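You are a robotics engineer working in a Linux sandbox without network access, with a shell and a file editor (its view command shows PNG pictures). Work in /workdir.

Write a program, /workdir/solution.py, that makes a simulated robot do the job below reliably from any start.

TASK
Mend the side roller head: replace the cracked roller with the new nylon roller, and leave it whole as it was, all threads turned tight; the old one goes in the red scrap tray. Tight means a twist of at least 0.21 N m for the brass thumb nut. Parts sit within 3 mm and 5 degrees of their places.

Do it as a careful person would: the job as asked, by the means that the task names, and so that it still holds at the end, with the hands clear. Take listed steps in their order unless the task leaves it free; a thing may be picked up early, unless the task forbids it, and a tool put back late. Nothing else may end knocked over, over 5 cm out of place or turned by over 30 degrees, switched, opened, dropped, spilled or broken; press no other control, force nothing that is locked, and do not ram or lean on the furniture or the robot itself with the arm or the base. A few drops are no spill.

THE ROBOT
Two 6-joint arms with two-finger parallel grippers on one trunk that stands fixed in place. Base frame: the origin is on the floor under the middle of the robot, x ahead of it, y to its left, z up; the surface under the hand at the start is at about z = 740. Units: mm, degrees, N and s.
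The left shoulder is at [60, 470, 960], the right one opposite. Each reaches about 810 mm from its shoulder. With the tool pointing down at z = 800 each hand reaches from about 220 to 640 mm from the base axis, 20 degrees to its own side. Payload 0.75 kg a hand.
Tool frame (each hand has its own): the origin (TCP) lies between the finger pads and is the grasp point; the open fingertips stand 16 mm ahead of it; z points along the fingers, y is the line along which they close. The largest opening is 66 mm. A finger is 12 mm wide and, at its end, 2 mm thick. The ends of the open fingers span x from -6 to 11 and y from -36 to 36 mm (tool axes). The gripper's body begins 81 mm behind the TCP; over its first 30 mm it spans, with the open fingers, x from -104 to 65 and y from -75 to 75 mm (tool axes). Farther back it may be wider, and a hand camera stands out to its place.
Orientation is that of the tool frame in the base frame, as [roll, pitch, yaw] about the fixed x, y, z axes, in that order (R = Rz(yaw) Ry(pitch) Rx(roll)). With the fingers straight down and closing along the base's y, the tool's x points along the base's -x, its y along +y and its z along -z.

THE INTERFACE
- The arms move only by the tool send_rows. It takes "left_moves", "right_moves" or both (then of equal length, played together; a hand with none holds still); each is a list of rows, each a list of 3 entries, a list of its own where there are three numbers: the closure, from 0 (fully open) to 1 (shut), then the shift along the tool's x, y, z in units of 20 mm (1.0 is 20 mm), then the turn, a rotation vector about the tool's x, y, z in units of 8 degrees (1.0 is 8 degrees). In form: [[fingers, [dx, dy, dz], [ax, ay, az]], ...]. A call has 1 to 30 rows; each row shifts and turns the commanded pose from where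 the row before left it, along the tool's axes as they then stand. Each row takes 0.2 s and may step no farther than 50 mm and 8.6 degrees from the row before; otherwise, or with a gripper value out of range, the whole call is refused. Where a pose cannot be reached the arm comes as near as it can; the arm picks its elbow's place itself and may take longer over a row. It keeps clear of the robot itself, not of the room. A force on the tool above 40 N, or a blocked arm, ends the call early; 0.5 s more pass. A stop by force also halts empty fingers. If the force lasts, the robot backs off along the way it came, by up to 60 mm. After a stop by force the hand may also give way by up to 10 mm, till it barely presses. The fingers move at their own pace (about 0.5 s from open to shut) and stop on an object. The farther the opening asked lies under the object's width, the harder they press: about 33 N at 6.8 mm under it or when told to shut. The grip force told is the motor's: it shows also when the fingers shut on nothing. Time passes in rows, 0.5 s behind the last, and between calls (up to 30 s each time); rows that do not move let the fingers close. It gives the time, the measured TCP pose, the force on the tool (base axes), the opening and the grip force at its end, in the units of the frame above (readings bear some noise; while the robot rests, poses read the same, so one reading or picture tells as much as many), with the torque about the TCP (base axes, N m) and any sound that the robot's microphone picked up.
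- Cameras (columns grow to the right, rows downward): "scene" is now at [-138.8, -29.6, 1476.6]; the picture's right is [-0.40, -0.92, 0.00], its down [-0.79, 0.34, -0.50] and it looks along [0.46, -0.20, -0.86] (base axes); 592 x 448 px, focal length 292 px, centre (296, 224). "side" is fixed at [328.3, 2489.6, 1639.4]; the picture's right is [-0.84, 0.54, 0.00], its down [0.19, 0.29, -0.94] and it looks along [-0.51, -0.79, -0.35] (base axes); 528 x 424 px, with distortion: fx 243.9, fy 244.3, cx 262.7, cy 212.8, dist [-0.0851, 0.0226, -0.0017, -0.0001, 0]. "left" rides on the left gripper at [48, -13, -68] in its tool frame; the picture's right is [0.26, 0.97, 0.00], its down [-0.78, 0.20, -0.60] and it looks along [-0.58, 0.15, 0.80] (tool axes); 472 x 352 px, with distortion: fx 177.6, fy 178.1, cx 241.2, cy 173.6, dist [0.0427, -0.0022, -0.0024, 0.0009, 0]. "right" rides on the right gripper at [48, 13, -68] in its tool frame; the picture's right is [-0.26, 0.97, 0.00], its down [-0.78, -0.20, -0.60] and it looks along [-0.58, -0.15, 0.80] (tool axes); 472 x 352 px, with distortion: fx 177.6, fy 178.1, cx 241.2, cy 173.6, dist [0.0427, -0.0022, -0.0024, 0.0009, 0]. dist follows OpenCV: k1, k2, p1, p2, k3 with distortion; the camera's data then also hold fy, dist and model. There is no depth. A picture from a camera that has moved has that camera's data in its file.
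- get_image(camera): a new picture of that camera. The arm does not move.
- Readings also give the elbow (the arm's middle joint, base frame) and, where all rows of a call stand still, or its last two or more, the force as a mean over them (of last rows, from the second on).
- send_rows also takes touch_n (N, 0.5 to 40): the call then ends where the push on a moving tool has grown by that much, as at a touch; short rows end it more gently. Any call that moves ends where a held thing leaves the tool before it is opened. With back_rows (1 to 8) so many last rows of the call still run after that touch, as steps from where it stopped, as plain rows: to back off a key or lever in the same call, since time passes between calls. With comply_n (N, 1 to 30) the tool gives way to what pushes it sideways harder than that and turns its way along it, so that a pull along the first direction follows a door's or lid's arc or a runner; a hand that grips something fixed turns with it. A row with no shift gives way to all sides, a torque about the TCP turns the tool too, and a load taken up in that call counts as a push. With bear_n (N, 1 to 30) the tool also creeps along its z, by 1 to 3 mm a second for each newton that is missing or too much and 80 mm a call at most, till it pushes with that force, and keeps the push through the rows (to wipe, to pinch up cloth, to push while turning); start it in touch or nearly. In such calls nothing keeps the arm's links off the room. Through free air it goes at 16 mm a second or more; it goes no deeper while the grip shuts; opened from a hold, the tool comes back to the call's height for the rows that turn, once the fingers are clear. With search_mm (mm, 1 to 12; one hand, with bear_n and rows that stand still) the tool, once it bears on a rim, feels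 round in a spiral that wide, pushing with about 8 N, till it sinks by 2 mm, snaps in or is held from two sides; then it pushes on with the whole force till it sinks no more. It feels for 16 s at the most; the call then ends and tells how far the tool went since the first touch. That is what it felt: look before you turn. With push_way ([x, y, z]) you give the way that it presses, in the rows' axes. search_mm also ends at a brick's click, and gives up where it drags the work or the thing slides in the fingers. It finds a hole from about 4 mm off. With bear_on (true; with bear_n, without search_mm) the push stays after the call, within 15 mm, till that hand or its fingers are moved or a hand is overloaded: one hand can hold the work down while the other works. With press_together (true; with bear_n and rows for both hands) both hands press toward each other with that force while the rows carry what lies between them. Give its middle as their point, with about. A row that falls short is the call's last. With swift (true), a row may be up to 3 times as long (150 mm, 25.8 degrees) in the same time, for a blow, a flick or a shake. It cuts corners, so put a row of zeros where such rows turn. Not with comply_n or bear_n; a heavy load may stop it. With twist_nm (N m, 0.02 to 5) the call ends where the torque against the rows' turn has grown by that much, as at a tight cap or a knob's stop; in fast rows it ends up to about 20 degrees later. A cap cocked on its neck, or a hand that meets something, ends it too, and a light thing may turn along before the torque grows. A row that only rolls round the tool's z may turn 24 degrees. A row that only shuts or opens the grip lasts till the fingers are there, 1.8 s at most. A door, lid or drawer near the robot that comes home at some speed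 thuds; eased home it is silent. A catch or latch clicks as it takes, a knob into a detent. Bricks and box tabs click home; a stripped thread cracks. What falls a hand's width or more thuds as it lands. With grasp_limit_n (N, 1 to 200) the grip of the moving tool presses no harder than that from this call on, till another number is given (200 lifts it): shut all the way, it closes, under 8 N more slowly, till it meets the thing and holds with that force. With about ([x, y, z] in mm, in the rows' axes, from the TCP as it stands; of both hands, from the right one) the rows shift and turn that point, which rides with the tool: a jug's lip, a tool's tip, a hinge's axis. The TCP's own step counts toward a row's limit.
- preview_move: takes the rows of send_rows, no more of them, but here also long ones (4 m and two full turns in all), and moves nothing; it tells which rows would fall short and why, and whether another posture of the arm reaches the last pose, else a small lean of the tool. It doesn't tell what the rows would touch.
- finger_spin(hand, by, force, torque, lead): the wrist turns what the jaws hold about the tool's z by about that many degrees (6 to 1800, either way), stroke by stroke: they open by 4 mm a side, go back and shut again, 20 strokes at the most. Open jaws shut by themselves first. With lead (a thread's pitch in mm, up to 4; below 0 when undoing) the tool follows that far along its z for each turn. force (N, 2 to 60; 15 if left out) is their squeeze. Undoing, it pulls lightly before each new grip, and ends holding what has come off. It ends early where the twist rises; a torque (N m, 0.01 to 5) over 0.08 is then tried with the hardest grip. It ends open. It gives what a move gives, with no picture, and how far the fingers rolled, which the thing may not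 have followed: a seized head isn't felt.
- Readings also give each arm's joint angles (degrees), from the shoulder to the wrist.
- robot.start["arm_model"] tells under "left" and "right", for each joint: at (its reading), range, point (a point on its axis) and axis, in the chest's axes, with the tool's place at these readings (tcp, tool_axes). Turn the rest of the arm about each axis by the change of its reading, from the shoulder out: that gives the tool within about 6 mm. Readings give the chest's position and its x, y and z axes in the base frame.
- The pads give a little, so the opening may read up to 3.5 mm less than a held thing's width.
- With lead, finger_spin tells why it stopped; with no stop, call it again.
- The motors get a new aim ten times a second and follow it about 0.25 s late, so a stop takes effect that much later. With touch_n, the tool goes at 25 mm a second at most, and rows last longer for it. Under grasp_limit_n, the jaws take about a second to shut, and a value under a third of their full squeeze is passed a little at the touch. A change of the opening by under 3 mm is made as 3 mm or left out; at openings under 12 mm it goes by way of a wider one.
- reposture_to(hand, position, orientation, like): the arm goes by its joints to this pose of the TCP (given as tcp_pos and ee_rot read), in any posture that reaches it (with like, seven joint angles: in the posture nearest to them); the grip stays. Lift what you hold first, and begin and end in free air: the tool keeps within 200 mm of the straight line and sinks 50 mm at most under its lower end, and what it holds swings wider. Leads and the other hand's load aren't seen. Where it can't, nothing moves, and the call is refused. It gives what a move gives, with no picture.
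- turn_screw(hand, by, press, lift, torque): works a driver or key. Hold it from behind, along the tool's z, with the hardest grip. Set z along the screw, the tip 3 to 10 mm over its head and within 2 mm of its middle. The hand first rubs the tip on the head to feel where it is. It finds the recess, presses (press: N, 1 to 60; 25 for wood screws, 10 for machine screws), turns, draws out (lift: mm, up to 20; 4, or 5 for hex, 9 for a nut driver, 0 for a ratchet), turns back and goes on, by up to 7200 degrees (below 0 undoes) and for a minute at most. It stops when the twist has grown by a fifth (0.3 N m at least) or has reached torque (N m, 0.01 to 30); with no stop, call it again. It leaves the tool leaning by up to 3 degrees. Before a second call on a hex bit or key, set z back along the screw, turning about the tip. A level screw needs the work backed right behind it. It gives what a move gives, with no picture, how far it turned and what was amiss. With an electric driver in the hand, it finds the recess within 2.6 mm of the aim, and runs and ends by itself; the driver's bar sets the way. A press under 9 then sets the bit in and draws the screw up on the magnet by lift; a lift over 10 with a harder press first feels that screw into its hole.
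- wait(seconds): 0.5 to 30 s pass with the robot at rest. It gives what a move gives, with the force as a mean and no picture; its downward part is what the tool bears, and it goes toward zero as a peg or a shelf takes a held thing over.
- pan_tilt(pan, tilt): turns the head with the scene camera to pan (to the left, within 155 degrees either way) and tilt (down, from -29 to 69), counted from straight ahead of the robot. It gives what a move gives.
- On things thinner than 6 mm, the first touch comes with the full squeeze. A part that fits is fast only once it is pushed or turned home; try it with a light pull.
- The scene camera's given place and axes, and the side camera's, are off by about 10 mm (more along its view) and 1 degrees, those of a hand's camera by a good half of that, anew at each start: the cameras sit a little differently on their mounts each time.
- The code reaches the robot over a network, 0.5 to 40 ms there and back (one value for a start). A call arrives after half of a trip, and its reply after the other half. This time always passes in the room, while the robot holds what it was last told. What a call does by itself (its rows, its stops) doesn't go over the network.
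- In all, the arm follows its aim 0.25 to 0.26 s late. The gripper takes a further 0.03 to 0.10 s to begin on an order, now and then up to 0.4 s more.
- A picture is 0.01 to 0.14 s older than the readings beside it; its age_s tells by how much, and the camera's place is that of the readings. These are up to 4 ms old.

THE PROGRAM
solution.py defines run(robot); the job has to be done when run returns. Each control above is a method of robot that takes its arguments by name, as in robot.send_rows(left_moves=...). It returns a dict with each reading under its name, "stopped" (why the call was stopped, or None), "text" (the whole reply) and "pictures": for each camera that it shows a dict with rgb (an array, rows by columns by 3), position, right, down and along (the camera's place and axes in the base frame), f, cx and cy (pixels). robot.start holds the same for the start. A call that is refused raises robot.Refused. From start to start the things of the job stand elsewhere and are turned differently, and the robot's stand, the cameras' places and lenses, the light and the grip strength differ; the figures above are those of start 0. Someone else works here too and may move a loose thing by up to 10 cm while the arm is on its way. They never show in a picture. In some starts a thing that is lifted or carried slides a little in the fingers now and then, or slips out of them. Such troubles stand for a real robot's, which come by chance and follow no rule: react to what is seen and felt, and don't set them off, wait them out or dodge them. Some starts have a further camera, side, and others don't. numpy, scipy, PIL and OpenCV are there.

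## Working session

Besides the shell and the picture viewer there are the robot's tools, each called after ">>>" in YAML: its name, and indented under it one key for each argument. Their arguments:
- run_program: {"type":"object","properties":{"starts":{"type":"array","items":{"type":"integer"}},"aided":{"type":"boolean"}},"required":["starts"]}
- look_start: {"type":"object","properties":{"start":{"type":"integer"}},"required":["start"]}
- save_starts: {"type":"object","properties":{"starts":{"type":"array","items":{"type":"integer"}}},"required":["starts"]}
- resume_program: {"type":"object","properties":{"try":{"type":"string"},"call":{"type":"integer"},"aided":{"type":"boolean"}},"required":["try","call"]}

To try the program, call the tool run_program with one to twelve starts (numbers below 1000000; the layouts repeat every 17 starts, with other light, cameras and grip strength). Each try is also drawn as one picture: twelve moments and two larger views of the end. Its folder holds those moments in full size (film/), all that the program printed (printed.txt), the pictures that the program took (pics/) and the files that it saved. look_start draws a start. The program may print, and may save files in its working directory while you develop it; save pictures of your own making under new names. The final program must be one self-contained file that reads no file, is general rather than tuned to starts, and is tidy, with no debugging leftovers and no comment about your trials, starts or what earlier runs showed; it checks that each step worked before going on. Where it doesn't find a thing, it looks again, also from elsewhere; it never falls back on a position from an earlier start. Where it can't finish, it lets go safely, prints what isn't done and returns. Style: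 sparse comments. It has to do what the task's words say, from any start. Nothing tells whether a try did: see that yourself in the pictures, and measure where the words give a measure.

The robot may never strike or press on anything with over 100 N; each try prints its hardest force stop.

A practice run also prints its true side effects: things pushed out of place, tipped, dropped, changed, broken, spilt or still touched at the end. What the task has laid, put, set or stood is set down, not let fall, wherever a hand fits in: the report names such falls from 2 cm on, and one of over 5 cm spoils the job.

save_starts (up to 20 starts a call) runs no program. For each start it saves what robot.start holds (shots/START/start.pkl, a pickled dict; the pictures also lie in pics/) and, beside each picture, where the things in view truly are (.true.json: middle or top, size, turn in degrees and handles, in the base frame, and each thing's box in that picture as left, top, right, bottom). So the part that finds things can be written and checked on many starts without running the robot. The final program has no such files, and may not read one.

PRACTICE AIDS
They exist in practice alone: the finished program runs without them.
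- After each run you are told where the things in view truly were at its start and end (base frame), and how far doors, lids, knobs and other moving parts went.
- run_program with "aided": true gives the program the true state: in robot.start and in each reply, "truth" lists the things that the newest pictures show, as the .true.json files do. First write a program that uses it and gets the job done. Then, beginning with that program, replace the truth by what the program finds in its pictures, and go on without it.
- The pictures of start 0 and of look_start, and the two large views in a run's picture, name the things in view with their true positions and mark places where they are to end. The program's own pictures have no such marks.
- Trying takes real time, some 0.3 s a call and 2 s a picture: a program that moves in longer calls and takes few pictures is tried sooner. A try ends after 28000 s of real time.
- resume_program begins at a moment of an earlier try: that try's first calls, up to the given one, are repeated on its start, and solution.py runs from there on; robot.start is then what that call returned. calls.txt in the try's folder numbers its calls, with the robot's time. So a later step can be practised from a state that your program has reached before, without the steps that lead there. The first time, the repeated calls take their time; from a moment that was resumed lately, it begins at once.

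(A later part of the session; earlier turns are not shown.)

```bash
cd /workdir && cat src/a_geo.py src/b_see.py
```

```text
"""Replace the cracked roller of the side roller head.

Units are mm and degrees. Places are kept in the head's frame: its origin lies on the bench under
the middle post, y runs along the row of posts, z points up. The arms read their own pose only
roughly, so each one keeps a model of its errors and corrects it from its hand camera.
"""
from itertools import combinations

import cv2
import numpy as np
from scipy.ndimage import map_coordinates

UP = np.array([0., 0., 1.])
BENCH_Z = 740.


class Failed(Exception):
    """A step has not worked."""


# ---------------------------------------------------------------- geometry

def rot(v):
    return cv2.Rodrigues(np.radians(np.array(v, float)))[0]


def rotvec(R):
    s = np.array([R[2, 1] - R[1, 2], R[0, 2] - R[2, 0], R[1, 0] - R[0, 1]]) / 2
    angle = np.arctan2(np.linalg.norm(s), (np.trace(R) - 1) / 2)
    return np.degrees(angle * unit(s) if angle < 3.1 else cv2.Rodrigues(R)[0].ravel())


def frame(R=np.eye(3), p=(0, 0, 0)):
    T = np.eye(4)
    T[:3, :3], T[:3, 3] = R, p
    return T


def shift(x=0., y=0., z=0.):
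    return frame(p=(x, y, z))


def yawed(angle):
    return frame(rot([0, 0, angle]))


def bearing(v):
    return np.degrees(np.arctan2(v[1], v[0]))


def apart(A, B):
    return np.hypot(*(A - B)[:2, 3])


def upright(T):
    return shift(*T[:3, 3]) @ yawed(bearing(T[:, 0]))


def inv(T):
    return frame(T[:3, :3].T, -T[:3, :3].T @ T[:3, 3])


def apply(T, points):
    return np.asarray(points, float) @ T[:3, :3].T + T[:3, 3]


def unit(v):
    return v / np.maximum(np.linalg.norm(v, axis=-1, keepdims=True), 1e-12)


def twist(x):
    return frame(rot(x[3:]), x[:3])


def untwist(T):
    return np.r_[T[:3, 3], rotvec(T[:3, :3])]


def turn_about(point, v):
    R = rot(v)
    return frame(R, point - R @ point)


def gap(A, B):
    """Shift and turn from pose A to pose B, in the axes that both are given in."""
    return np.r_[B[:3, 3] - A[:3, 3], rotvec(B[:3, :3] @ A[:3, :3].T)]


def nudge(T, d):
    return frame(rot(d[3:]) @ T[:3, :3], T[:3, 3] + d[:3])


def from_axes(axes, p):
    U, _, V = np.linalg.svd(np.array(axes, float).T)
    return frame(U @ V, p)


def tilt(T):
    return np.degrees(np.arccos(np.clip(T[2, 2], -1, 1)))


def spread(*sigmas):
    return np.diag(np.square(np.array(sigmas, float)))


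# ---------------------------------------------------------------- shapes

def circle(r, z):
    a = np.linspace(0, 2 * np.pi, int(np.clip(np.pi * r, 20, 72)), endpoint=False)
    return np.c_[r * np.cos(a), r * np.sin(a), z + 0 * a], np.c_[-np.sin(a), np.cos(a), 0 * a]


class Box:
    def __init__(self, lo, hi, holes=()):
        self.lo, self.hi, self.holes = np.array(lo, float), np.array(hi, float), holes

    def outline(self, eye):
        """Points and tangents of the edges that face the eye."""
        points, tangents = [], []
        for x, r in self.holes:
            p, t = circle(r, self.hi[2])
            points.append(p + [x, 0, 0])
            tangents.append(t)
        for a in range(3):
            b, c = (a + 1) % 3, (a + 2) % 3
            n = max(1, int((self.hi[a] - self.lo[a]) / 3))
            for pb, sb in ((self.lo[b], -1), (self.hi[b], 1)):
                for pc, sc in ((self.lo[c], -1), (self.hi[c], 1)):
                    if (eye[b] - pb) * sb > 0 or (eye[c] - pc) * sc > 0:
                        p = np.empty((n, 3))
                        p[:, a] = self.lo[a] + (np.arange(n) + .5) / n * (self.hi[a] - self.lo[a])
                        p[:, b], p[:, c] = pb, pc
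                        points.append(p)
                        tangents.append(np.tile(np.eye(3)[a], (n, 1)))
        return np.vstack(points), np.vstack(tangents)

    def hit(self, eye, rays, shrink):
        """Distance at which each ray enters the shape."""
        rays = np.where(abs(rays) < 1e-9, 1e-9, rays)
        a, b = (self.lo + shrink - eye) / rays, (self.hi - shrink - eye) / rays
        near, far = np.minimum(a, b).max(1), np.maximum(a, b).min(1)
        return np.where((near < far) & (near > 0), near, np.inf)

    def distance(self, points):
        return np.linalg.norm(points - np.clip(points, self.lo, self.hi), axis=1)


class Lathe:
    """A turned shape: its profile of (r, z) from the foot up, and the circles that show as edges."""

    def __init__(self, profile, circles):
        self.profile, self.circles = np.array(profile, float), circles
        r, height = self.profile.max(0)
        self.lo, self.hi = np.array([-r, -r, 0]), np.array([r, r, height])
        self.bands = [(a, b) for a, b in zip(self.profile, self.profile[1:]) if b[1] > a[1]]

    def outline(self, eye):
        parts = [circle(r, z) for r, z in self.circles]
        for (a, b), (c, d) in zip(self.bands, self.bands[1:]):
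            if np.allclose(b, c) and tuple(b) not in self.circles:
                p, t = circle(*b)
                out = unit(p * [1, 1, 0])
                faces = [((out * e[1] - UP * e[0]) * (eye - p)).sum(1) > 0 for e in (b - a, d - c)]
                parts.append((p[faces[0] != faces[1]], t[faces[0] != faces[1]]))
        far, way = np.hypot(eye[0], eye[1]), np.arctan2(eye[1], eye[0])
        for a, b in self.bands:
            e = unit(b - a)
            cos = (e[1] * a[0] - e[0] * (a[1] - eye[2])) / (e[1] * far + 1e-9)
            if abs(cos) < 1:
                n = max(1, int(np.linalg.norm(b - a) / 2))
                r, z = (a + (np.arange(n)[:, None] + .5) / n * (b - a)).T
                for angle in (way + np.arccos(cos), way - np.arccos(cos)):
                    out = np.array([np.cos(angle), np.sin(angle), 0])
                    parts.append((r[:, None] * out + z[:, None] * UP, np.tile(e[0] * out + e[1] * UP, (n, 1))))
        return np.vstack([p for p, _ in parts]), np.vstack([t for _, t in parts])

    def hit(self, eye, rays, shrink):
        best = np.full(len(rays), np.inf)
        dz = np.where(abs(rays[:, 2]) < 1e-6, 1e-6, rays[:, 2])
        for a, b in self.bands:
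            k = (b[0] - a[0]) / (b[1] - a[1])
            r = a[0] - shrink + k * (eye[2] - a[1])
            ends = [(z - eye[2]) / dz for z in (a[1] + shrink * (k == 0), b[1] - shrink * (k == 0))]
            t0, t1 = np.minimum(*ends), np.maximum(*ends)
            A = rays[:, 0] ** 2 + rays[:, 1] ** 2 - (k * dz) ** 2 + 1e-12
            B = rays[:, :2] @ eye[:2] - r * k * dz
            C = eye[:2] @ eye[:2] - r * r
            root = (-B - np.sqrt(np.maximum(B * B - A * C, 0))) / A
            through_wall = np.where((B * B > A * C) & (root >= t0) & (root <= t1), root, np.inf)
            t = np.where(A * t0 * t0 + 2 * B * t0 + C < 0, t0, through_wall)
            best = np.minimum(best, np.where(t > 0, t, np.inf))
        return best

    def distance(self, points):
        out = np.hypot(points[:, 0], points[:, 1]) - self.hi[0]
        return np.hypot(np.maximum(out, 0), points[:, 2] - np.clip(points[:, 2], 0, self.hi[2]))


POSTS = {-85: 119, 0: 105, 85: 119}
BASE = Box((-42, -130, 0), (42, 130, 16))
BAR = Box((-110, -14, 0), (110, 14, 12), [(x, 4.6) for x in POSTS])
NUT = Lathe([(7, 0), (7, 5), (14.6, 5), (14.6, 16)], [(14.6, 5), (14.6, 16), (4.3, 16)])
STEEL = Lathe([(19.2, 0), (19.2, 16), (22.9, 16), (22.9, 28)], [(19.2, 0), (22.9, 16), (22.9, 28), (8, 28)])
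NYLON = Lathe([(28, 0), (28, 12), (26.9, 15), (24.4, 20), (21.8, 25), (20.6, 30), (20, 35), (19.6, 40)],
              [(28, 0), (19.6, 40), (8, 40)])
AXLES = [(Lathe([(14, 16), (14, 24), (7.5, 24), (7.5, 91.5), (6, 93), (4, 93), (4, top - 1.6), (2.8, top - .4)],
                [(14, 24), (2.8, top - .4)]), shift(0, y)) for y, top in POSTS.items()]


# ---------------------------------------------------------------- pictures

def finger_edges(width):
    """The straight edges of both fingers in the tool frame: [finger, edge, end, xyz]."""
    inner, outer = np.array([-1.65, -.07, 16]), np.array([8.05, 1.99, 16])
    a, b = np.array([-.372, .103, -1]), np.array([.197, .433, -1])
    edges = np.array([(inner + 45 * a, inner + 1.5 * a), ((-.2, -.06, 16), (6.6, 0, 16)),
                      (outer + 1.5 * b, outer + 22 * b)]) + [0, width / 2, 0]
    return np.array([edges * [1, -1, 1], edges])


class View:
    def __init__(self, picture, width):
        self.rgb, self.width = picture['rgb'], width
        self.read = from_axes([picture[k] for k in ('right', 'down', 'along')], picture['position'])
        self.focal = np.array([picture['f'], picture.get('fy', picture['f'])])
        self.centre = np.array([picture['cx'], picture['cy']])
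        self.lens = np.array(picture.get('dist', np.zeros(5)), float)
        self.image = cv2.GaussianBlur(self.rgb.astype(np.float32), (0, 0), .7)
        soft = cv2.GaussianBlur(self.image, (0, 0), 1.2)
        self.gx, self.gy = cv2.Sobel(soft, -1, 1, 0) / 8, cv2.Sobel(soft, -1, 0, 1) / 8
        self.size = np.array(self.rgb.shape[1::-1])
        self.hidden = np.zeros(self.rgb.shape[:2], bool)

    def distort(self, x):
        k1, k2, p1, p2, k3 = self.lens
        a, b = x[..., 0], x[..., 1]
        r2 = np.minimum(a * a + b * b, 6)
        g = 1 + r2 * (k1 + r2 * (k2 + r2 * k3))
        return np.stack([a * g + 2 * p1 * a * b + p2 * (r2 + 2 * a * a),
                         b * g + 2 * p2 * a * b + p1 * (r2 + 2 * b * b)], -1)

    def pixels(self, points):
        return self.distort(points[..., :2] / np.maximum(points[..., 2:], 1e-3)) * self.focal + self.centre

    def rays(self, uv):
        x = goal = (np.asarray(uv, float) - self.centre) / self.focal
        for _ in range(8):
            x = x + goal - self.distort(x)
        return unit(np.concatenate([x, np.ones_like(x[..., :1])], -1))

    def colours(self, uv):
        return np.stack([map_coordinates(self.image[..., c], [uv[..., 1], uv[..., 0]], order=1, mode='nearest')
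                         for c in range(3)], -1)

    def index(self, uv):
        u = np.clip(np.round(uv), 0, self.size - 1).astype(int)
        return u[..., 1], u[..., 0]

    def inside(self, uv):
        return ((uv > 3) & (uv < self.size - 4)).all(-1)

    def shows(self, uv):
        return self.inside(uv) & ~self.hidden[self.index(uv)]

    def hide_fingers(self, mount):
        mask = np.zeros(self.hidden.shape, np.uint8)
        t = np.linspace(0, 1, 20)[:, None]
        for side, ((a1, a0), _, (b0, b1)) in zip((-1, 1), finger_edges(self.width)):
            rim = np.vstack([b0 + (2.6 - 2.675 * t) * (b1 - b0), a0 + (1.735 * t - .035) * (a1 - a0)])
            uv = self.pixels(apply(inv(mount), rim))
            far = [uv[-1] + 3 * (uv[-1] - uv[-6]), [uv[0, 0] + side * 900, 1500], uv[0] + 8 * (uv[0] - uv[6])]
            cv2.fillPoly(mask, [np.clip(np.vstack([uv, far]), -5000, 5000).round().astype(np.int32)], 1)
        self.hidden = cv2.dilate(mask, np.ones((7, 7), np.uint8)) > 0

    def edges_near(self, uv, normals, reach):
        """Offset along each normal to the likeliest edge, and that edge's strength."""
        s = np.arange(-reach - 1.5, reach + 1.51, .5)
        line = self.colours(uv[:, None] + s[:, None] * normals[:, None])
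        d, s = np.linalg.norm(line[:, 2:] - line[:, :-2], axis=2), s[2:-2]
        peaks = (d[:, 1:-1] >= d[:, :-2]) & (d[:, 1:-1] > d[:, 2:])
        score = np.where(peaks, np.sqrt(d[:, 1:-1]) * np.exp(-.5 * (s / reach) ** 2), 0)
        i, j = np.arange(len(uv)), score.argmax(1)
        a, b, c = d[i, j], d[i, j + 1], d[i, j + 2]
        fine = .25 * np.clip((a - c) / np.minimum(a - 2 * b + c, -1e-6), -1, 1)
        return s[j] + fine, np.where(peaks.any(1), b, 0)

    def best_slide(self, uv, normals, reach):
        """The shift of an outline, in pixels, that lays it best on the picture's edges, and how well."""
        steps = np.arange(-reach, reach + 1, 2)
        slides = np.stack(np.meshgrid(steps, steps), -1).reshape(-1, 2)
        keep = slice(None, None, 1 + len(uv) // 150)
        at, nx, ny = self.index(uv[keep] + slides[:, None]), normals[keep, :1], normals[keep, 1:]
        gx, gy = self.gx[at], self.gy[at]
        across, along = np.linalg.norm(gx * nx + gy * ny, axis=2), np.linalg.norm(gx * ny - gy * nx, axis=2)
        score = (np.clip(across - along, 0, 5) * ~self.hidden[at]).mean(1)
        return slides[score.argmax()], score.max()

    def on_plane(self, T, uv, z):
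        """Where the pixels' rays meet the height z of a frame whose pose in the camera is T."""
        eye, rays = inv(T)[:3, 3], self.rays(uv) @ T[:3, :3]
        return eye + rays * (z - eye[2]) / np.minimum(rays[..., 2:], -1e-3)

    def blobs(self, test, least):
        """The pixels of each patch whose colour passes the test, largest first."""
        mask = test(*self.image.transpose(2, 0, 1) + 5) & ~self.hidden
        n, labels, stats, _ = cv2.connectedComponentsWithStats(mask.astype(np.uint8))
        large = sorted((i for i in range(1, n) if stats[i, 4] >= least), key=lambda i: -stats[i, 4])
        return [np.argwhere(labels == i)[:, ::-1] for i in large]


def silhouette(T, bodies):
    """Points and tangents, in the camera, of the edges that bodies (shape, pose) in frame T show."""
    placed = [(shape, T @ pose) for shape, pose in bodies]
    lines = [(shape.outline(inv(pose)[:3, 3]), pose) for shape, pose in placed]
    edges = np.vstack([np.c_[apply(pose, p), t @ pose[:3, :3].T] for (p, t), pose in lines])
    return edges[~covered(edges[:, :3], placed)]


def outline(view, T, bodies, covers=()):
    """The bodies' edge points that the picture shows, with their pixels and normals.

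    Covers (shape, pose in the camera) only hide."""
    edges = silhouette(T, bodies)
    points = edges[:, :3]
    keep = (points[:, 2] > .45 * np.linalg.norm(points, axis=1)) & view.shows(view.pixels(points))
    points, tangents = np.hsplit(edges[keep & ~covered(points, covers)], 2)
    uv = view.pixels(points)
    t = unit(view.pixels(points + .05 * tangents) - uv)
    return apply(inv(T), points), uv, np.c_[-t[:, 1], t[:, 0]]


def covered(points, placed):
    far, hidden = np.linalg.norm(points, axis=1), np.zeros(len(points), bool)
    for shape, pose in placed:
        hidden |= shape.hit(inv(pose)[:3, 3], unit(points) @ pose[:3, :3], .3) < far - .3
    return hidden


def slopes(view, T, points, normals):
    """How far each edge point moves along its normal for a unit twist of its frame."""
    uv = view.pixels(apply(T, points))
    return np.stack([((view.pixels(apply(T @ twist(d), points)) - uv) * normals).sum(1) * 100
                     for d in np.eye(6) / 100], 1)


class Fit:
    """A pose fitted to a picture's edges, from a guess T whose own twist has covariance cov."""

    def __init__(self, view, T, cov, bodies, covers=(), slide=0, reaches=(6, 4, 3, 2, 2)):
        self.x, self.T, self.cov, self.quality, self.count = np.zeros(6), T, cov, 0., 0
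        self.uv = self.agrees = None
        prior = np.linalg.inv(cov)
        for reach in ((0,) if slide else ()) + reaches:
            points, uv, normals = outline(view, self.T, bodies, covers)
            if len(uv) < 25:
                self.quality = 0.
                return
            if reach:
                offset, strength = view.edges_near(uv, normals, reach)
            else:
                offset, strength = normals @ view.best_slide(uv, normals, slide)[0], np.full(len(uv), 15.)
            J, step, scale = slopes(view, self.T, points, normals), np.zeros(6), reach or 6
            for n in range(8):
                miss = (offset - J @ step) / (scale / (4 if n > 1 else 2)) if reach else 0
                weight = np.clip(strength / 15, 0, 1) / (1 + miss ** 2) ** 2 / (scale / 2) ** 2
                info = J.T @ (J * weight[:, None]) + prior
                step = np.linalg.solve(info, J.T @ (weight * offset) - prior @ self.x)
            self.T = self.T @ twist(step)
            self.x = untwist(inv(T) @ self.T)
        self.cov, self.count = np.linalg.inv(info), len(uv)
        self.uv, self.agrees = uv, (abs(offset - J @ step) < .8) & (strength > 5)
        self.quality = self.agrees.mean()
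        self.surprise = np.sqrt(self.x @ prior @ self.x)


def find_mount(views, given):
    """The camera's true pose in the tool frame, from the dark fingers at several openings."""
    t = np.linspace(0, 1, 25)[:, None, None, None]

    def edge_points(view, mount):
        edges = finger_edges(view.width)
        points = edges[:, :, 0] + t * (edges[:, :, 1] - edges[:, :, 0])
        uv = view.pixels(apply(inv(mount), points))
        d = unit(uv[-1] - uv[0]) * [[[1]], [[-1]]]
        normals = np.broadcast_to(np.stack([-d[..., 1], d[..., 0]], -1), uv.shape)
        keep = view.inside(uv)
        keep[np.arange(25) % 4 > 0, :, 1] = False
        return points[keep], uv[keep], normals[keep]

    grid = np.mgrid[-12:12.1:1.2, -12:12.1:1.2, -18:22:2.5].reshape(3, -1).T
    score = 0
    for view in views:
        points, _, normals = edge_points(view, given)
        uv = view.pixels(apply(inv(given), points) - grid[:, None])
        light = np.log(view.image.mean(2) + 15)
        score += np.clip(light[view.index(uv + 3 * normals)] - light[view.index(uv - 3 * normals)], 0, .5).mean(1)
    mount = given @ frame(p=grid[score.argmax()])
    for reach in (6, 4, 3, 2, 2):
        J, offset, strength = [], [], []
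        for view in views:
            points, uv, normals = edge_points(view, mount)
            o, s = view.edges_near(uv, normals, reach)
            at = uv + o[:, None] * normals
            outward = view.colours(at + 1.5 * normals).sum(1) > view.colours(at - 1.5 * normals).sum(1)
            J.append(slopes(view, inv(mount), points, normals))
            offset.append(o)
            strength.append(s * outward)
        J, offset, strength, step = np.vstack(J), np.concatenate(offset), np.concatenate(strength), np.zeros(6)
        for _ in range(10):
            weight = np.clip(strength / 25, 0, 1) / (1 + ((offset - J @ step) / (reach / 4)) ** 2) ** 2
            step = np.linalg.solve(J.T @ (J * weight[:, None]) + .05 * np.eye(6), J.T @ (weight * offset))
        mount = inv(twist(step)) @ mount
    return twist([0, .15, 0, 0, -.25, .12]) @ mount, np.mean((abs(offset - J @ step) < .5) & (strength > 5))


def tint(view, uv):
    """The colour inside an outline over the colour around it."""
    middle = uv.mean(0)
    ring = uv + 7 * unit(uv - middle)
    hull = cv2.convexHull(uv.astype(np.float32))
    ring = ring[view.shows(ring) & [cv2.pointPolygonTest(hull, tuple(p), False) < 0 for p in ring]]
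    if len(ring) < 3:
        return np.ones(3)
    return (np.median(view.colours(middle + .7 * (uv - middle)), 0) + 5) / (np.median(view.colours(ring), 0) + 5)


def sweep(view, T, body, nodes, covers, most=6):
    """The likeliest places of a body on the bench: its outline is slid over the picture around each node."""
    found = []
    for node in nodes:
        middle = apply(T @ node, [0, 0, 10])
        if middle[2] < .5 * np.linalg.norm(middle) or not view.shows(view.pixels(middle)):
            continue
        _, uv, normals = outline(view, T @ node, [body], covers)
        if len(uv) >= 25:
            slide, score = view.best_slide(uv, normals, int(30 * view.focal[0] / middle[2]) + 1)
            place = view.on_plane(T, view.pixels(middle) + slide, 10)
            found.append((score, frame(node[:3, :3], place * [1, 1, 0])))
    best = []
    for _, place in sorted(found, key=lambda entry: -entry[0]):
        if len(best) < most and all(np.linalg.norm(gap(place, other)) > 6 for other in best):
            best.append(place)
    return best
```

```bash
cd /workdir && cat src/c_arm.py
```

```text
# ---------------------------------------------------------------- arms

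JOINTS = [0, 1, 3, 4, 5, 6]
FRICTION = np.array([.08, .5, .2, .1, .1, .1])
OFFSETS = (1.2, 1.5, 2.5, 3, 3, 2)
WOBBLE = (.7, .7, .7, .2, .2, .15)
SPAN = 594.
STILL = np.zeros(6)


def pointing(lean):
    """The tool's turn in an upright frame: down, with its back leaning toward that frame's x."""
    return frame(rot([0, lean, 0]) @ rot([180, 0, 0]))


class Arm:
    """One arm. Poses that go in and out are those of the true tool, in the head's frame."""

    def __init__(self, robot, side):
        self.robot, self.side = robot, side
        start, model = robot.start, robot.start['arm_model'][side]
        self.chest = from_axes(start['chest axes'], start['chest position'])
        self.axes = unit(np.array(model['axis'])[JOINTS])
        self.points, self.zero, self.limits = (np.array(model[k])[JOINTS] for k in ('point', 'at', 'range'))
        self.tool = from_axes(model['tool_axes'], model['tcp'])
        self.closure, self.lag = 0., np.zeros(6)
        self.load = self.held = None
        self.head, self.errors = shift(z=BENCH_Z), np.zeros(12)
        self.cov = spread(*OFFSETS, *WOBBLE, 1e-3, 1e-3, 3, .3, .3, 1e-3)
        self.note(start)
        self.seen_at = self.q
        self.given = self.mount = inv(self.kinematics(self.q)[0]) @ View(start['pictures'][side], 0).read

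    def note(self, reply):
        self.reply, side = reply, self.side
        r, p, y = reply[side + '_ee_rot']
        read = frame(rot([0, 0, y]) @ rot([0, p, 0]) @ rot([r, 0, 0]), reply[side + '_tcp_pos'])
        self.q = self.solve(read, np.array(reply[side + '_joint angles'])[JOINTS])
        self.width = reply[side + '_width']

    def kinematics(self, q):
        T, axes, points = self.chest, [], []
        for axis, point, angle in zip(self.axes, self.points, q - self.zero):
            axes.append(T[:3, :3] @ axis)
            points.append(apply(T, point))
            T = T @ turn_about(point, axis * angle)
        T, axes = T @ self.tool, np.array(axes)
        return T, np.vstack([np.radians(np.cross(axes, T[:3, 3] - points)).T, axes.T])

    def solve(self, goal, q):
        for _ in range(30):
            T, J = self.kinematics(q)
            d = gap(T, goal)
            if abs(d).max() < .005:
                break
            step = np.linalg.solve(J.T @ J + 1e-4 * np.eye(6), J.T @ d)
            q = q + step / max(1, abs(step).max() / 15)
        return q

    def pose(self, q=None, errors=None):
        errors = self.errors if errors is None else errors
        return inv(self.head) @ nudge(self.kinematics((self.q if q is None else q) + errors[:6])[0], errors[6:])

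    def joints(self, pose, near):
        q = self.solve(nudge(self.head @ pose, -self.errors[6:]), near + self.errors[:6]) - self.errors[:6]
        inside = (q > self.limits[:, 0]).all() and (q < self.limits[:, 1]).all()
        if not inside or abs(gap(self.pose(q), pose)).max() > .5:
            raise Failed(f'the {self.side} arm does not reach {pose[:3, 3].round()}')
        return q

    def shoulder(self):
        return apply(inv(self.head) @ self.chest, self.points[1])

    def stretch(self, pose):
        wrist = apply(inv(self.tool), self.points[4])
        return np.linalg.norm(apply(pose, wrist) - self.shoulder())

    def within_reach(self, pose):
        """The pose, drawn toward the shoulder as far as the arm's length demands."""
        while self.stretch(pose) > SPAN - 5:
            pose = shift(*3 * unit(self.shoulder() - pose[:3, 3])[:2]) @ pose
        return pose

    def facing(self, point):
        """An upright frame at the point whose x axis points to the shoulder."""
        return shift(*point) @ yawed(bearing(self.shoulder() - point))

    def vantage(self, point, distance, lean=20):
        return self.within_reach(self.facing(point) @ pointing(lean) @ shift(z=-distance))

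    # ---- seeing

    def look(self):
        view = View(self.robot.get_image(camera=self.side)['pictures'][self.side], self.width)
        view.q = self.q = self.solve(view.read @ inv(self.given), self.q)
        view.hide_fingers(self.mount)
        return view

    def camera(self, view, errors=None):
        return self.pose(view.q, errors) @ self.mount

    def expect(self, view):
        """Let the local part of the error model fade; give the head's pose in the camera and its slopes."""
        keep = np.exp(-np.linalg.norm((view.q - self.seen_at) / (12, 12, 20, 30, 30, 80)))
        fade = np.r_[np.ones(6), np.full(6, keep), np.ones(6)]
        self.errors, self.cov, self.seen_at = self.errors * fade[:12], self.cov * np.outer(fade, fade), view.q
        self.cov[6:12, 6:12] += spread(*WOBBLE) * (1 - keep ** 2 * .9)
        camera = self.camera(view)
        A = [untwist(camera @ inv(self.camera(view, self.errors + d))) * 100 for d in np.eye(12) / 100]
        return inv(camera), np.c_[np.array(A).T, np.eye(6)]

    def learn(self, x, cov, A):
        """Take in that the head shows twisted by x from where it was expected, with covariance cov."""
        S = A @ self.cov @ A.T
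        gain = self.cov @ A.T @ np.linalg.inv(S)
        step = gain @ x
        self.errors, self.head = self.errors + step[:12], self.head @ twist(step[12:])
        self.cov = self.cov - gain @ (S - cov) @ gain.T

    def anchor(self, view, T):
        """Take the head to stand where this picture has it, at pose T in the camera."""
        found = upright(self.camera(view) @ T)
        self.head = self.head @ shift(z=-found[2, 3]) @ found
        self.cov[12:, 12:] += spread(40, 40, 0, 0, 0, 10)
        expected, A = self.expect(view)
        self.learn(untwist(inv(expected) @ T), spread(2, 2, 3, .7, .7, .5), A)

    # ---- moving

    def rows(self, rows, **options):
        """Send rows of (shift, turn) in the tool's axes. True if the move was stopped early."""
        moves = [[self.closure, (np.array(d[:3]) / 20).tolist(), (np.array(d[3:]) / 8).tolist()] for d in rows]
        for i in range(0, len(moves), 30):
            self.note(self.robot.send_rows(**{self.side + '_moves': moves[i:i + 30]}, **options))
            stopped = self.reply['stopped'] or any(key.startswith('stopped in') for key in self.reply)
            if stopped:
                self.lag = np.zeros(6)
            if self.load and not self.holds(self.load):
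                raise Failed(f'the {self.load.name} has slipped out of the fingers')
            if stopped:
                return True
        return False

    def steps(self, aims):
        aim, rows = self.kinematics(self.q + self.lag)[0], []
        for q in aims:
            before, aim = aim, self.kinematics(q)[0]
            d = untwist(inv(before) @ aim)
            n = int(max(np.linalg.norm(d[:3]) / 49, np.linalg.norm(d[3:]) / 8.5)) + 1
            rows += [np.r_[d[:3] @ rot(d[3:] * i / n), d[3:]] / n for i in range(n)]
        return rows

    def follow(self, poses, lead=5, first=(), **options):
        """Run through the poses, one a row, leading each joint by its friction. True if stopped early."""
        q, lag, aims, start = self.q, self.lag, [], self.q + self.lag
        for pose in poses:
            before, q = q, self.joints(pose, q)
            lag = np.clip(lag + (q - before) * lead, -FRICTION, FRICTION)
            aims.append(q + lag)
        if self.rows(list(first) + self.steps(aims), **options):
            return True
        self.lag = np.where(abs(q + lag - start) > 3 * FRICTION, lag, np.clip(q + lag - self.q, -FRICTION, FRICTION))
        return False

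    def go(self, *goals, step=25., **options):
        poses = [self.pose()]
        for goal in goals:
            start, d = poses[-1], gap(poses[-1], goal)
            n = int(max(np.linalg.norm(d[:3]) / step, np.linalg.norm(d[3:]) / 7)) + 1
            poses += [nudge(start, d * (i + 1) / n) for i in range(n)]
        return self.follow(poses[1:], **options)

    def tip(self):
        return self.held if self.load else shift(z=16)

    def fine_rates(self, q):
        """Elbow and wrist rates for a unit shift of the tip along x, y and z and a unit turn about the vertical."""
        here = self.pose(q) @ self.tip()
        J = np.array([gap(here, self.pose(q + d) @ self.tip()) * 100 for d in np.eye(6)[2:] / 100]).T
        return np.vstack([np.zeros((2, 4)), np.linalg.inv(J[[0, 1, 2, 5]])])

    def above(self, goal, height):
        """The pose from which a glide ends at the goal with the tool as it should stand."""
        q = self.joints(goal, self.q)
        for _ in range(4):
            q = q + self.fine_rates(q)[:, 2] * height / 4
        return self.pose(q)

    def glide(self, goal, short=0.):
        """Come down to the goal, or to so much above it. False if something is in the way.

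        Waist and shoulder stick the most, so they keep still: the elbow lowers the hand, the wrist aims it."""
        for _ in range(16):
            x, y, z, _, _, yaw = gap(self.pose() @ self.tip(), goal @ self.tip())
            if -z < short + 1.2:
                return True
            step = self.fine_rates(self.q) @ [.7 * x, .7 * y, np.clip(z + short, -5, -2), .7 * yaw]
            aims = [self.q + self.lag + step * share for share in (.4, 1)]
            if self.rows(self.steps(aims)) or self.reply[self.side + '_ft_force'][2] > 14:
                break
        return False

    def grip(self, width):
        self.closure = float(np.clip(1 - width / 66, 0, 1))
        self.rows([STILL] * 2)
        return self.width

    def holds(self, part):
        return abs(self.width - part.width) < 6

    def twist_felt(self):
        return -self.kinematics(self.q)[0][:3, 2] @ self.reply[self.side + '_moment']
```

```bash
cd /workdir && sed -n 1,340p src/d_job.py
```

```text
# ---------------------------------------------------------------- parts

PITCH = 1.25
THREAD_TOP = 112.
TIGHT, FIRM = .29, .38
OVER_HEAD = 134.
HEAD = Box((-28, -113, 0), (28, 113, 121))
FOOT = Box((-42, -150, 0), (42, 150, 16))
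TRAY = Box((-62, -72, 0), (62, 72, 30))
PLATFORM = Box((-300, -700, 0), (200, 700, 100))


def brass(r, g, b):
    return (r > 1.9 * b) & (g > 1.45 * b) & (g > .58 * r) & (r > 1.1 * g)


def red(r, g, b):
    return (r > 1.9 * g) & (r > 1.9 * b) & (g < 1.4 * b)


def golden(c):
    return c[0] > 1.6 * c[2]


def yellowed(c):
    return c[0] > 1.2 * c[2]


def grey(c):
    return c[0] < 1.4 * c[2]


def white(c):
    return c.min() > 1.1


def gripper(width):
    """Points on the hull of the fingers, the gripper's body and the camera, in the tool frame."""
    fingers = [(x, side * min(width / 2 + 2 + .43 * back, 75), 16 - back) for back in range(0, 100, 12)
               for side in (-1, 1) for x in (-2 - .37 * back, 3, 8 + .2 * back)]
    body = [(x, y, -81) for x in np.linspace(-104, 65, 8) for y in np.linspace(-75, 75, 7)]
    return np.array(fingers + body + [(x, y, -55) for x in (35, 65) for y in (-35, 0, 35)])


class Part:
    """A part: how it is gripped, how its colour compares with the bench's, its seat and where it is now."""

    def __init__(self, name, shape, tips, width, looks, seat, rim):
        self.name, self.shape, self.tips, self.width, self.looks = name, shape, tips, width, looks
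        self.seat, self.rim, self.pose, self.on_head = seat, rim, seat, True
        self.opening = min(width + 20, 66)

    def grasp(self, lean):
        return shift(z=self.tips + 6) @ pointing(lean) @ shift(z=-10)

    def hull(self):
        x, y, z = self.shape.hi
        if self.shape is BAR:
            return np.array([(a, b, z / 2) for a in np.linspace(-x, x, 12) for b in (-y, y)])
        return circle(x, z / 2)[0][::3]


def thumb_nut(name, y):
    return Part(name, NUT, 7, 29, golden, shift(0, y, 105), POSTS[y])


def tie_bar():
    return Part('tie bar', BAR, 5, 28, grey, shift(z=93) @ yawed(-90), max(POSTS.values()))


def steel_roller(y):
    return Part('steel roller', STEEL, 13, 45.5, grey, shift(0, y, 64), POSTS[y])


def nylon_roller(y):
    return Part('nylon roller', NYLON, 27, 42, white, shift(0, y, 24), POSTS[y])


# ---------------------------------------------------------------- the job

class Job:
    def __init__(self, robot):
        self.robot = robot
        self.arms = self.left, self.right = Arm(robot, 'left'), Arm(robot, 'right')
        self.nuts = [thumb_nut('right thumb nut', min(POSTS)), thumb_nut('left thumb nut', max(POSTS))]
        self.bar = tie_bar()
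        self.steels, self.nylons = [steel_roller(y) for y in POSTS], [nylon_roller(y) for y in POSTS]
        self.parts = self.nylons + self.steels + [self.bar] + self.nuts
        self.tray = self.active = None

    # ---- seeing

    def head_bodies(self, but=None):
        return [(BASE, shift())] + AXLES + [(p.shape, p.pose) for p in self.parts if p.on_head and p is not but]

    def covers(self, arm, T=None, but=None):
        """What hides things in the picture: the held part and, given its pose T, the head."""
        held = [(arm.load.shape, inv(arm.mount) @ arm.held)] if arm.load else []
        return held + [(shape, T @ pose) for shape, pose in (self.head_bodies(but) if T is not None else [])]

    def observe(self, arm):
        """Take a picture; measure the held part and correct the arm's model from what shows of the head."""
        view = arm.look()
        if arm.load:
            self.measure_load(arm, view)
        T, A = arm.expect(view)
        for slide in (0, 14):
            fit = Fit(view, T, A @ arm.cov @ A.T, self.head_bodies(), self.covers(arm), slide)
            view.anchored = fit.quality > .6 and fit.count > (120 if slide else 60) and fit.surprise < 7
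            if view.anchored:
                arm.learn(fit.x, fit.cov, A)
                break
        view.T = inv(arm.camera(view))
        return view

    def measure_load(self, arm, view):
        yaw = .5 if arm.load.shape is BAR else .01
        for slide, cov in ((0, spread(1.5, 1, 1.5, 2, 4, yaw)), (24, spread(5, 1, 5, 2, 10, yaw))):
            fit = Fit(view, inv(arm.mount) @ arm.held, cov, [(arm.load.shape, shift())], slide=slide)
            if fit.quality > .55:
                arm.held = arm.mount @ fit.T
                return

    def calibrate(self, arm):
        """Measure where the hand camera really sits."""
        for aim in ((380, 250), (330, 330), (420, 200)):
            self.travel(arm, arm.vantage([aim[0], aim[1] * np.sign(arm.shoulder()[1]), 0], 260, 10))
            views = []
            for width in (18, 66):
                arm.grip(width)
                views.append(arm.look())
            arm.mount, quality = find_mount(views, arm.given)
            if quality > .8:
                return
        raise Failed(f'the {arm.side} camera does not make out its fingers')

    def find_head(self, arm, aims):
        """Look for two brass nuts at the right distance with the head's outline under them."""
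        for aim in aims:
            self.travel(arm, arm.vantage([*aim, 60], 280, 28))
            view = arm.look()
            T, eye = inv(arm.camera(view)), arm.camera(view)[:3, 3]
            nuts = [view.on_plane(T, blob.mean(0), 118) for blob in view.blobs(brass, 25)[:8]]
            for p, q in combinations(nuts, 2):
                row = (q - p) * np.sign(q[1] - p[1])
                if not 130 < np.linalg.norm(row) < 220:
                    continue
                middle = eye + ((p + q) / 2 - eye) * 170 / np.linalg.norm(row)
                fit = Fit(view, T @ shift(*middle) @ yawed(bearing(row) - 90), spread(5, 5, 8, 3, 3, 3),
                          [(shape, shift(z=-118) @ pose) for shape, pose in self.head_bodies()],
                          reaches=(8, 6, 4, 3, 2, 2))
                if fit.quality > .55:
                    arm.anchor(view, fit.T @ shift(z=-118))
                    self.travel(arm, arm.vantage([0, 0, 60], 200, 25))
                    view = self.observe(arm)
                    if view.anchored:
                        return view
                    raise Failed(f'the {arm.side} camera has lost sight of the head')
        raise Failed('the roller head is not to be seen')

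    def find_cracked(self, view):
        """The post whose nylon roller has yellowed."""
        yellow = []
        for roller in self.nylons:
            uv = outline(view, view.T @ roller.seat, [(NYLON, shift())], self.covers(self.right, view.T, roller))[1]
            r, g, b = np.median(view.colours((uv + uv.mean(0)) / 2), 0) if len(uv) > 10 else np.ones(3)
            yellow.append((r + g) / (2 * b))
        if max(yellow) < 1.2 * np.median(yellow):
            raise Failed('none of the rollers looks cracked')
        return int(np.argmax(yellow))

    def find_tray(self, arm):
        aims = [(0, -230), (0, -380), (-130, -300), (0, 230), (-180, 0)]
        aims = aims if self.tray is None else [self.tray[:2, 3]] + aims
        for _ in range(8):
            self.travel(arm, arm.vantage([*aims.pop(0), 0], 230, 20))
            view = self.observe(arm)
            for blob in view.blobs(red, 400)[:2]:
                middle, sides, angle = cv2.minAreaRect(view.on_plane(view.T, blob, 22)[:, :2].astype(np.float32))
                if 105 < min(sides) < 150 and 125 < max(sides) < 175:
                    self.tray = shift(*middle) @ yawed(angle + 90 * (sides[0] > sides[1]))
                    return
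                if 50 < min(sides) and max(sides) < 200 and np.hypot(*middle) < 500:
                    aims.insert(0, np.array(middle) + 25 * unit(middle - arm.shoulder()[:2]))
            if not aims:
                break
        raise Failed('the scrap tray is not to be seen')

    def fit_part(self, arm, view, part, place, slide=0, scatter=5):
        """The part's pose near that place, and how well it shows there; None where it does not."""
        cov = spread(scatter, scatter, 3, 1, 1, 4 if part.shape is BAR else .01)
        bodies = [(part.shape, shift())]
        fit = Fit(view, view.T @ place, cov, bodies, self.covers(arm, view.T, part), slide)
        if fit.quality < .5:
            return None, 0
        pose = inv(view.T) @ fit.T
        whole = len(silhouette(fit.T, bodies))
        others = [p for p in self.parts if p is not part and p.shape is part.shape]
        if fit.count < .4 * whole or not part.looks(tint(view, fit.uv)) or any(apart(p.pose, pose) < 20 for p in others):
            return None, 0
        return pose, fit.quality

    def spot(self, arm, view, part, radius):
        """Search this picture for the loose part, up to the radius from its last place."""
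        last = upright(part.pose) @ shift(z=-part.pose[2, 3])
        pose, quality = self.fit_part(arm, view, part, last, 10)
        if quality < .68 and radius:
            grid = range(-radius, radius + 1, 50)
            yaws = range(-90, 90, 10) if part.shape is BAR else [0]
            nodes = [shift(x, y) @ last @ yawed(yaw) for x in grid for y in grid for yaw in yaws]
            places = sweep(view, view.T, (part.shape, shift()), nodes, self.covers(arm, view.T))
            fits = [self.fit_part(arm, view, part, place) for place in places]
            pose, quality = max(fits + [(None, 0)], key=lambda entry: entry[1])
        if quality >= .68:
            part.pose = upright(pose)
        return quality >= .68

    def locate(self, arm, part):
        """Look for a loose part at its last place, then all around."""
        x, y = part.pose[:2, 3]
        for dx, dy, distance in ((0, 0, 150), (0, 0, 270), (0, 130, 270), (0, -130, 270), (130, 0, 270), (-100, 0, 270)):
            self.travel(arm, arm.vantage([x + dx, y + dy, 10], distance, 12))
            if self.spot(arm, self.observe(arm), part, 250):
                return
        raise Failed(f'the {part.name} is not to be seen')

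    def find_new(self, part):
        aims = [(self.left, -70, 200), (self.left, 80, 230), (self.left, -130, 40), (self.left, -60, 380),
                (self.right, -120, -100), (self.right, 100, 0), (self.right, -100, -300)]
        for arm, x, y in aims:
            self.travel(arm, arm.vantage([x, y, 0], 290, 15))
            part.pose = shift(x, y)
            if self.spot(arm, self.observe(arm), part, 300):
                return
        raise Failed('the new nylon roller is not to be seen')

    def height_on_post(self, arm, view, part):
        """How far above its seat the part shows on its post; None if it does not show there."""
        cov = spread(.7, .7, 3, 1, 1, .5 if part.shape is BAR else .01)
        fits = [Fit(view, view.T @ shift(z=z) @ part.seat, cov, [(part.shape, shift())], self.covers(arm, view.T, part))
                for z in np.arange(0, part.rim - part.seat[2, 3], 6)]
        fit = max(fits, key=lambda fit: fit.quality)
        pose = inv(view.T) @ fit.T
        return pose[2, 3] - part.seat[2, 3] if fit.quality > .55 and apart(pose, part.seat) < 3 else None

    def check_post(self, arm, part):
        """Look whether the part is on its post. True if it sits right down on its seat."""
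        for distance, lean in ((110, 35), (150, 45)):
            self.travel(arm, arm.vantage(part.seat[:3, 3] * [1, 1, 0] + 100 * UP, distance, lean))
            height = self.height_on_post(arm, self.observe(arm), part)
            if height is not None:
                part.pose, part.on_head = shift(z=height * (height > 2.5)) @ part.seat, True
                return height <= 2.5
        part.on_head = False
        return False

    # ---- planning

    def room(self, arm, points, but):
        """The least distance from the points to the things on the bench."""
        things = [(HEAD, shift()), (FOOT, shift()), (PLATFORM, inv(arm.head) @ shift(z=BENCH_Z))]
        things += [(p.shape, p.pose) for p in self.parts if p is not but and not p.on_head]
        things += [] if self.tray is None else [(TRAY, self.tray)]
        return min(shape.distance(apply(inv(pose), points)).min() for shape, pose in things)

    def turned(self, arm, part, pose):
        return pose if part.shape is BAR else arm.facing(pose[:3, 3])

    def lean_for(self, arm, part, pose, height):
        """The least lean with which the arm holds the part at that height over the pose."""
        above = shift(z=height - pose[2, 3]) @ pose
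        return next((lean for lean in range(46) if arm.stretch(above @ part.grasp(lean)) <= SPAN), 90)

    def nearer(self, part, pose):
        return min(self.arms, key=lambda arm: arm.stretch(self.turned(arm, part, pose) @ part.grasp(0)))

    def plan_pick(self, arm, part, least):
        """The loose part's frame and the lean for a grip that is in reach and clear of everything else."""
        start = self.turned(arm, part, part.pose)
        yaws = (0,) if part.shape is BAR else (0, 25, -25, 50, -50, 75, -75)
        choices = [(lean - least + abs(yaw) / 5, yaw, lean) for yaw in yaws for lean in range(least, 41, 2)]
        for margin in (12, 4):
            for _, yaw, lean in sorted(choices):
                grasp = start @ yawed(yaw) @ part.grasp(lean)
                if (arm.stretch(shift(z=40) @ grasp) <= SPAN
                        and self.room(arm, apply(grasp, gripper(part.opening)), part) > margin):
                    return start @ yawed(yaw), lean
        raise Failed(f'the {part.name} lies where the {arm.side} hand cannot take it')

    def free_places(self, arm, part, users):
        """Places on the bench for the held part that all users reach. The far right is kept for the bar."""
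        yaws, first = ((0,), -300) if part.shape is BAR else ((0, 25, -25, 50, -50), -120)
        near = shift(-130, first if arm is self.right else 200)
        grid = [(shift(x, y), yaw) for x in range(-220, -79, 15) for y in range(first, 301, 20) for yaw in yaws]
        for spot, yaw in sorted(grid, key=lambda entry: apart(entry[0], near) + abs(entry[1]) / 3):
            place = self.turned(arm, part, spot @ yawed(bearing(part.seat[:, 0]))) @ yawed(yaw)
            grasp = place @ inv(arm.held)
            if (265 < arm.stretch(shift(z=60) @ grasp) <= SPAN - 5
                    and self.room(arm, apply(place, part.hull()), part) > 45
                    and self.room(arm, apply(grasp, gripper(part.opening)), part) > 18
                    and all(self.lean_for(user, part, self.turned(user, part, place), 100) <= 5 for user in users)):
                yield place

    # ---- moving

    def park(self, arm):
        side = np.sign(arm.shoulder()[1])
        self.travel(arm, arm.facing(apply(inv(arm.head), [260, 350 * side, BENCH_Z + 260])) @ pointing(0))
        self.active = None

    def travel(self, arm, goal):
        """Go up, over everything that stands on the bench, and down to the goal."""
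        if self.active not in (None, arm):
            self.park(self.active)
        self.active = arm
        low = [[0, 0, 20]] if not arm.load else apply(arm.held, arm.load.hull() * [1, 1, 0])
        path = []
        for pose in (arm.pose(), goal):
            rise = OVER_HEAD - apply(pose, low)[:, 2].min()
            if rise > 0 and apart(arm.pose(), goal) > 25:
                path.append(arm.within_reach(shift(z=rise) @ pose))
        if arm.go(*path, goal):
            raise Failed(f'the {arm.side} arm has met something on its way')

    def clasp(self, arm, part, pose):
        """Shut the fingers on the part. False if they do not hold it."""
        arm.grip(0)
        if not arm.holds(part):
            arm.grip(part.opening)
            return False
        arm.load, arm.held = part, inv(arm.pose()) @ pose
        part.on_head = False
        return True

    def let_go(self, arm, pose, on_head=False):
        part, arm.load = arm.load, None
        part.pose, part.on_head = pose, on_head
        arm.grip(part.opening)
```

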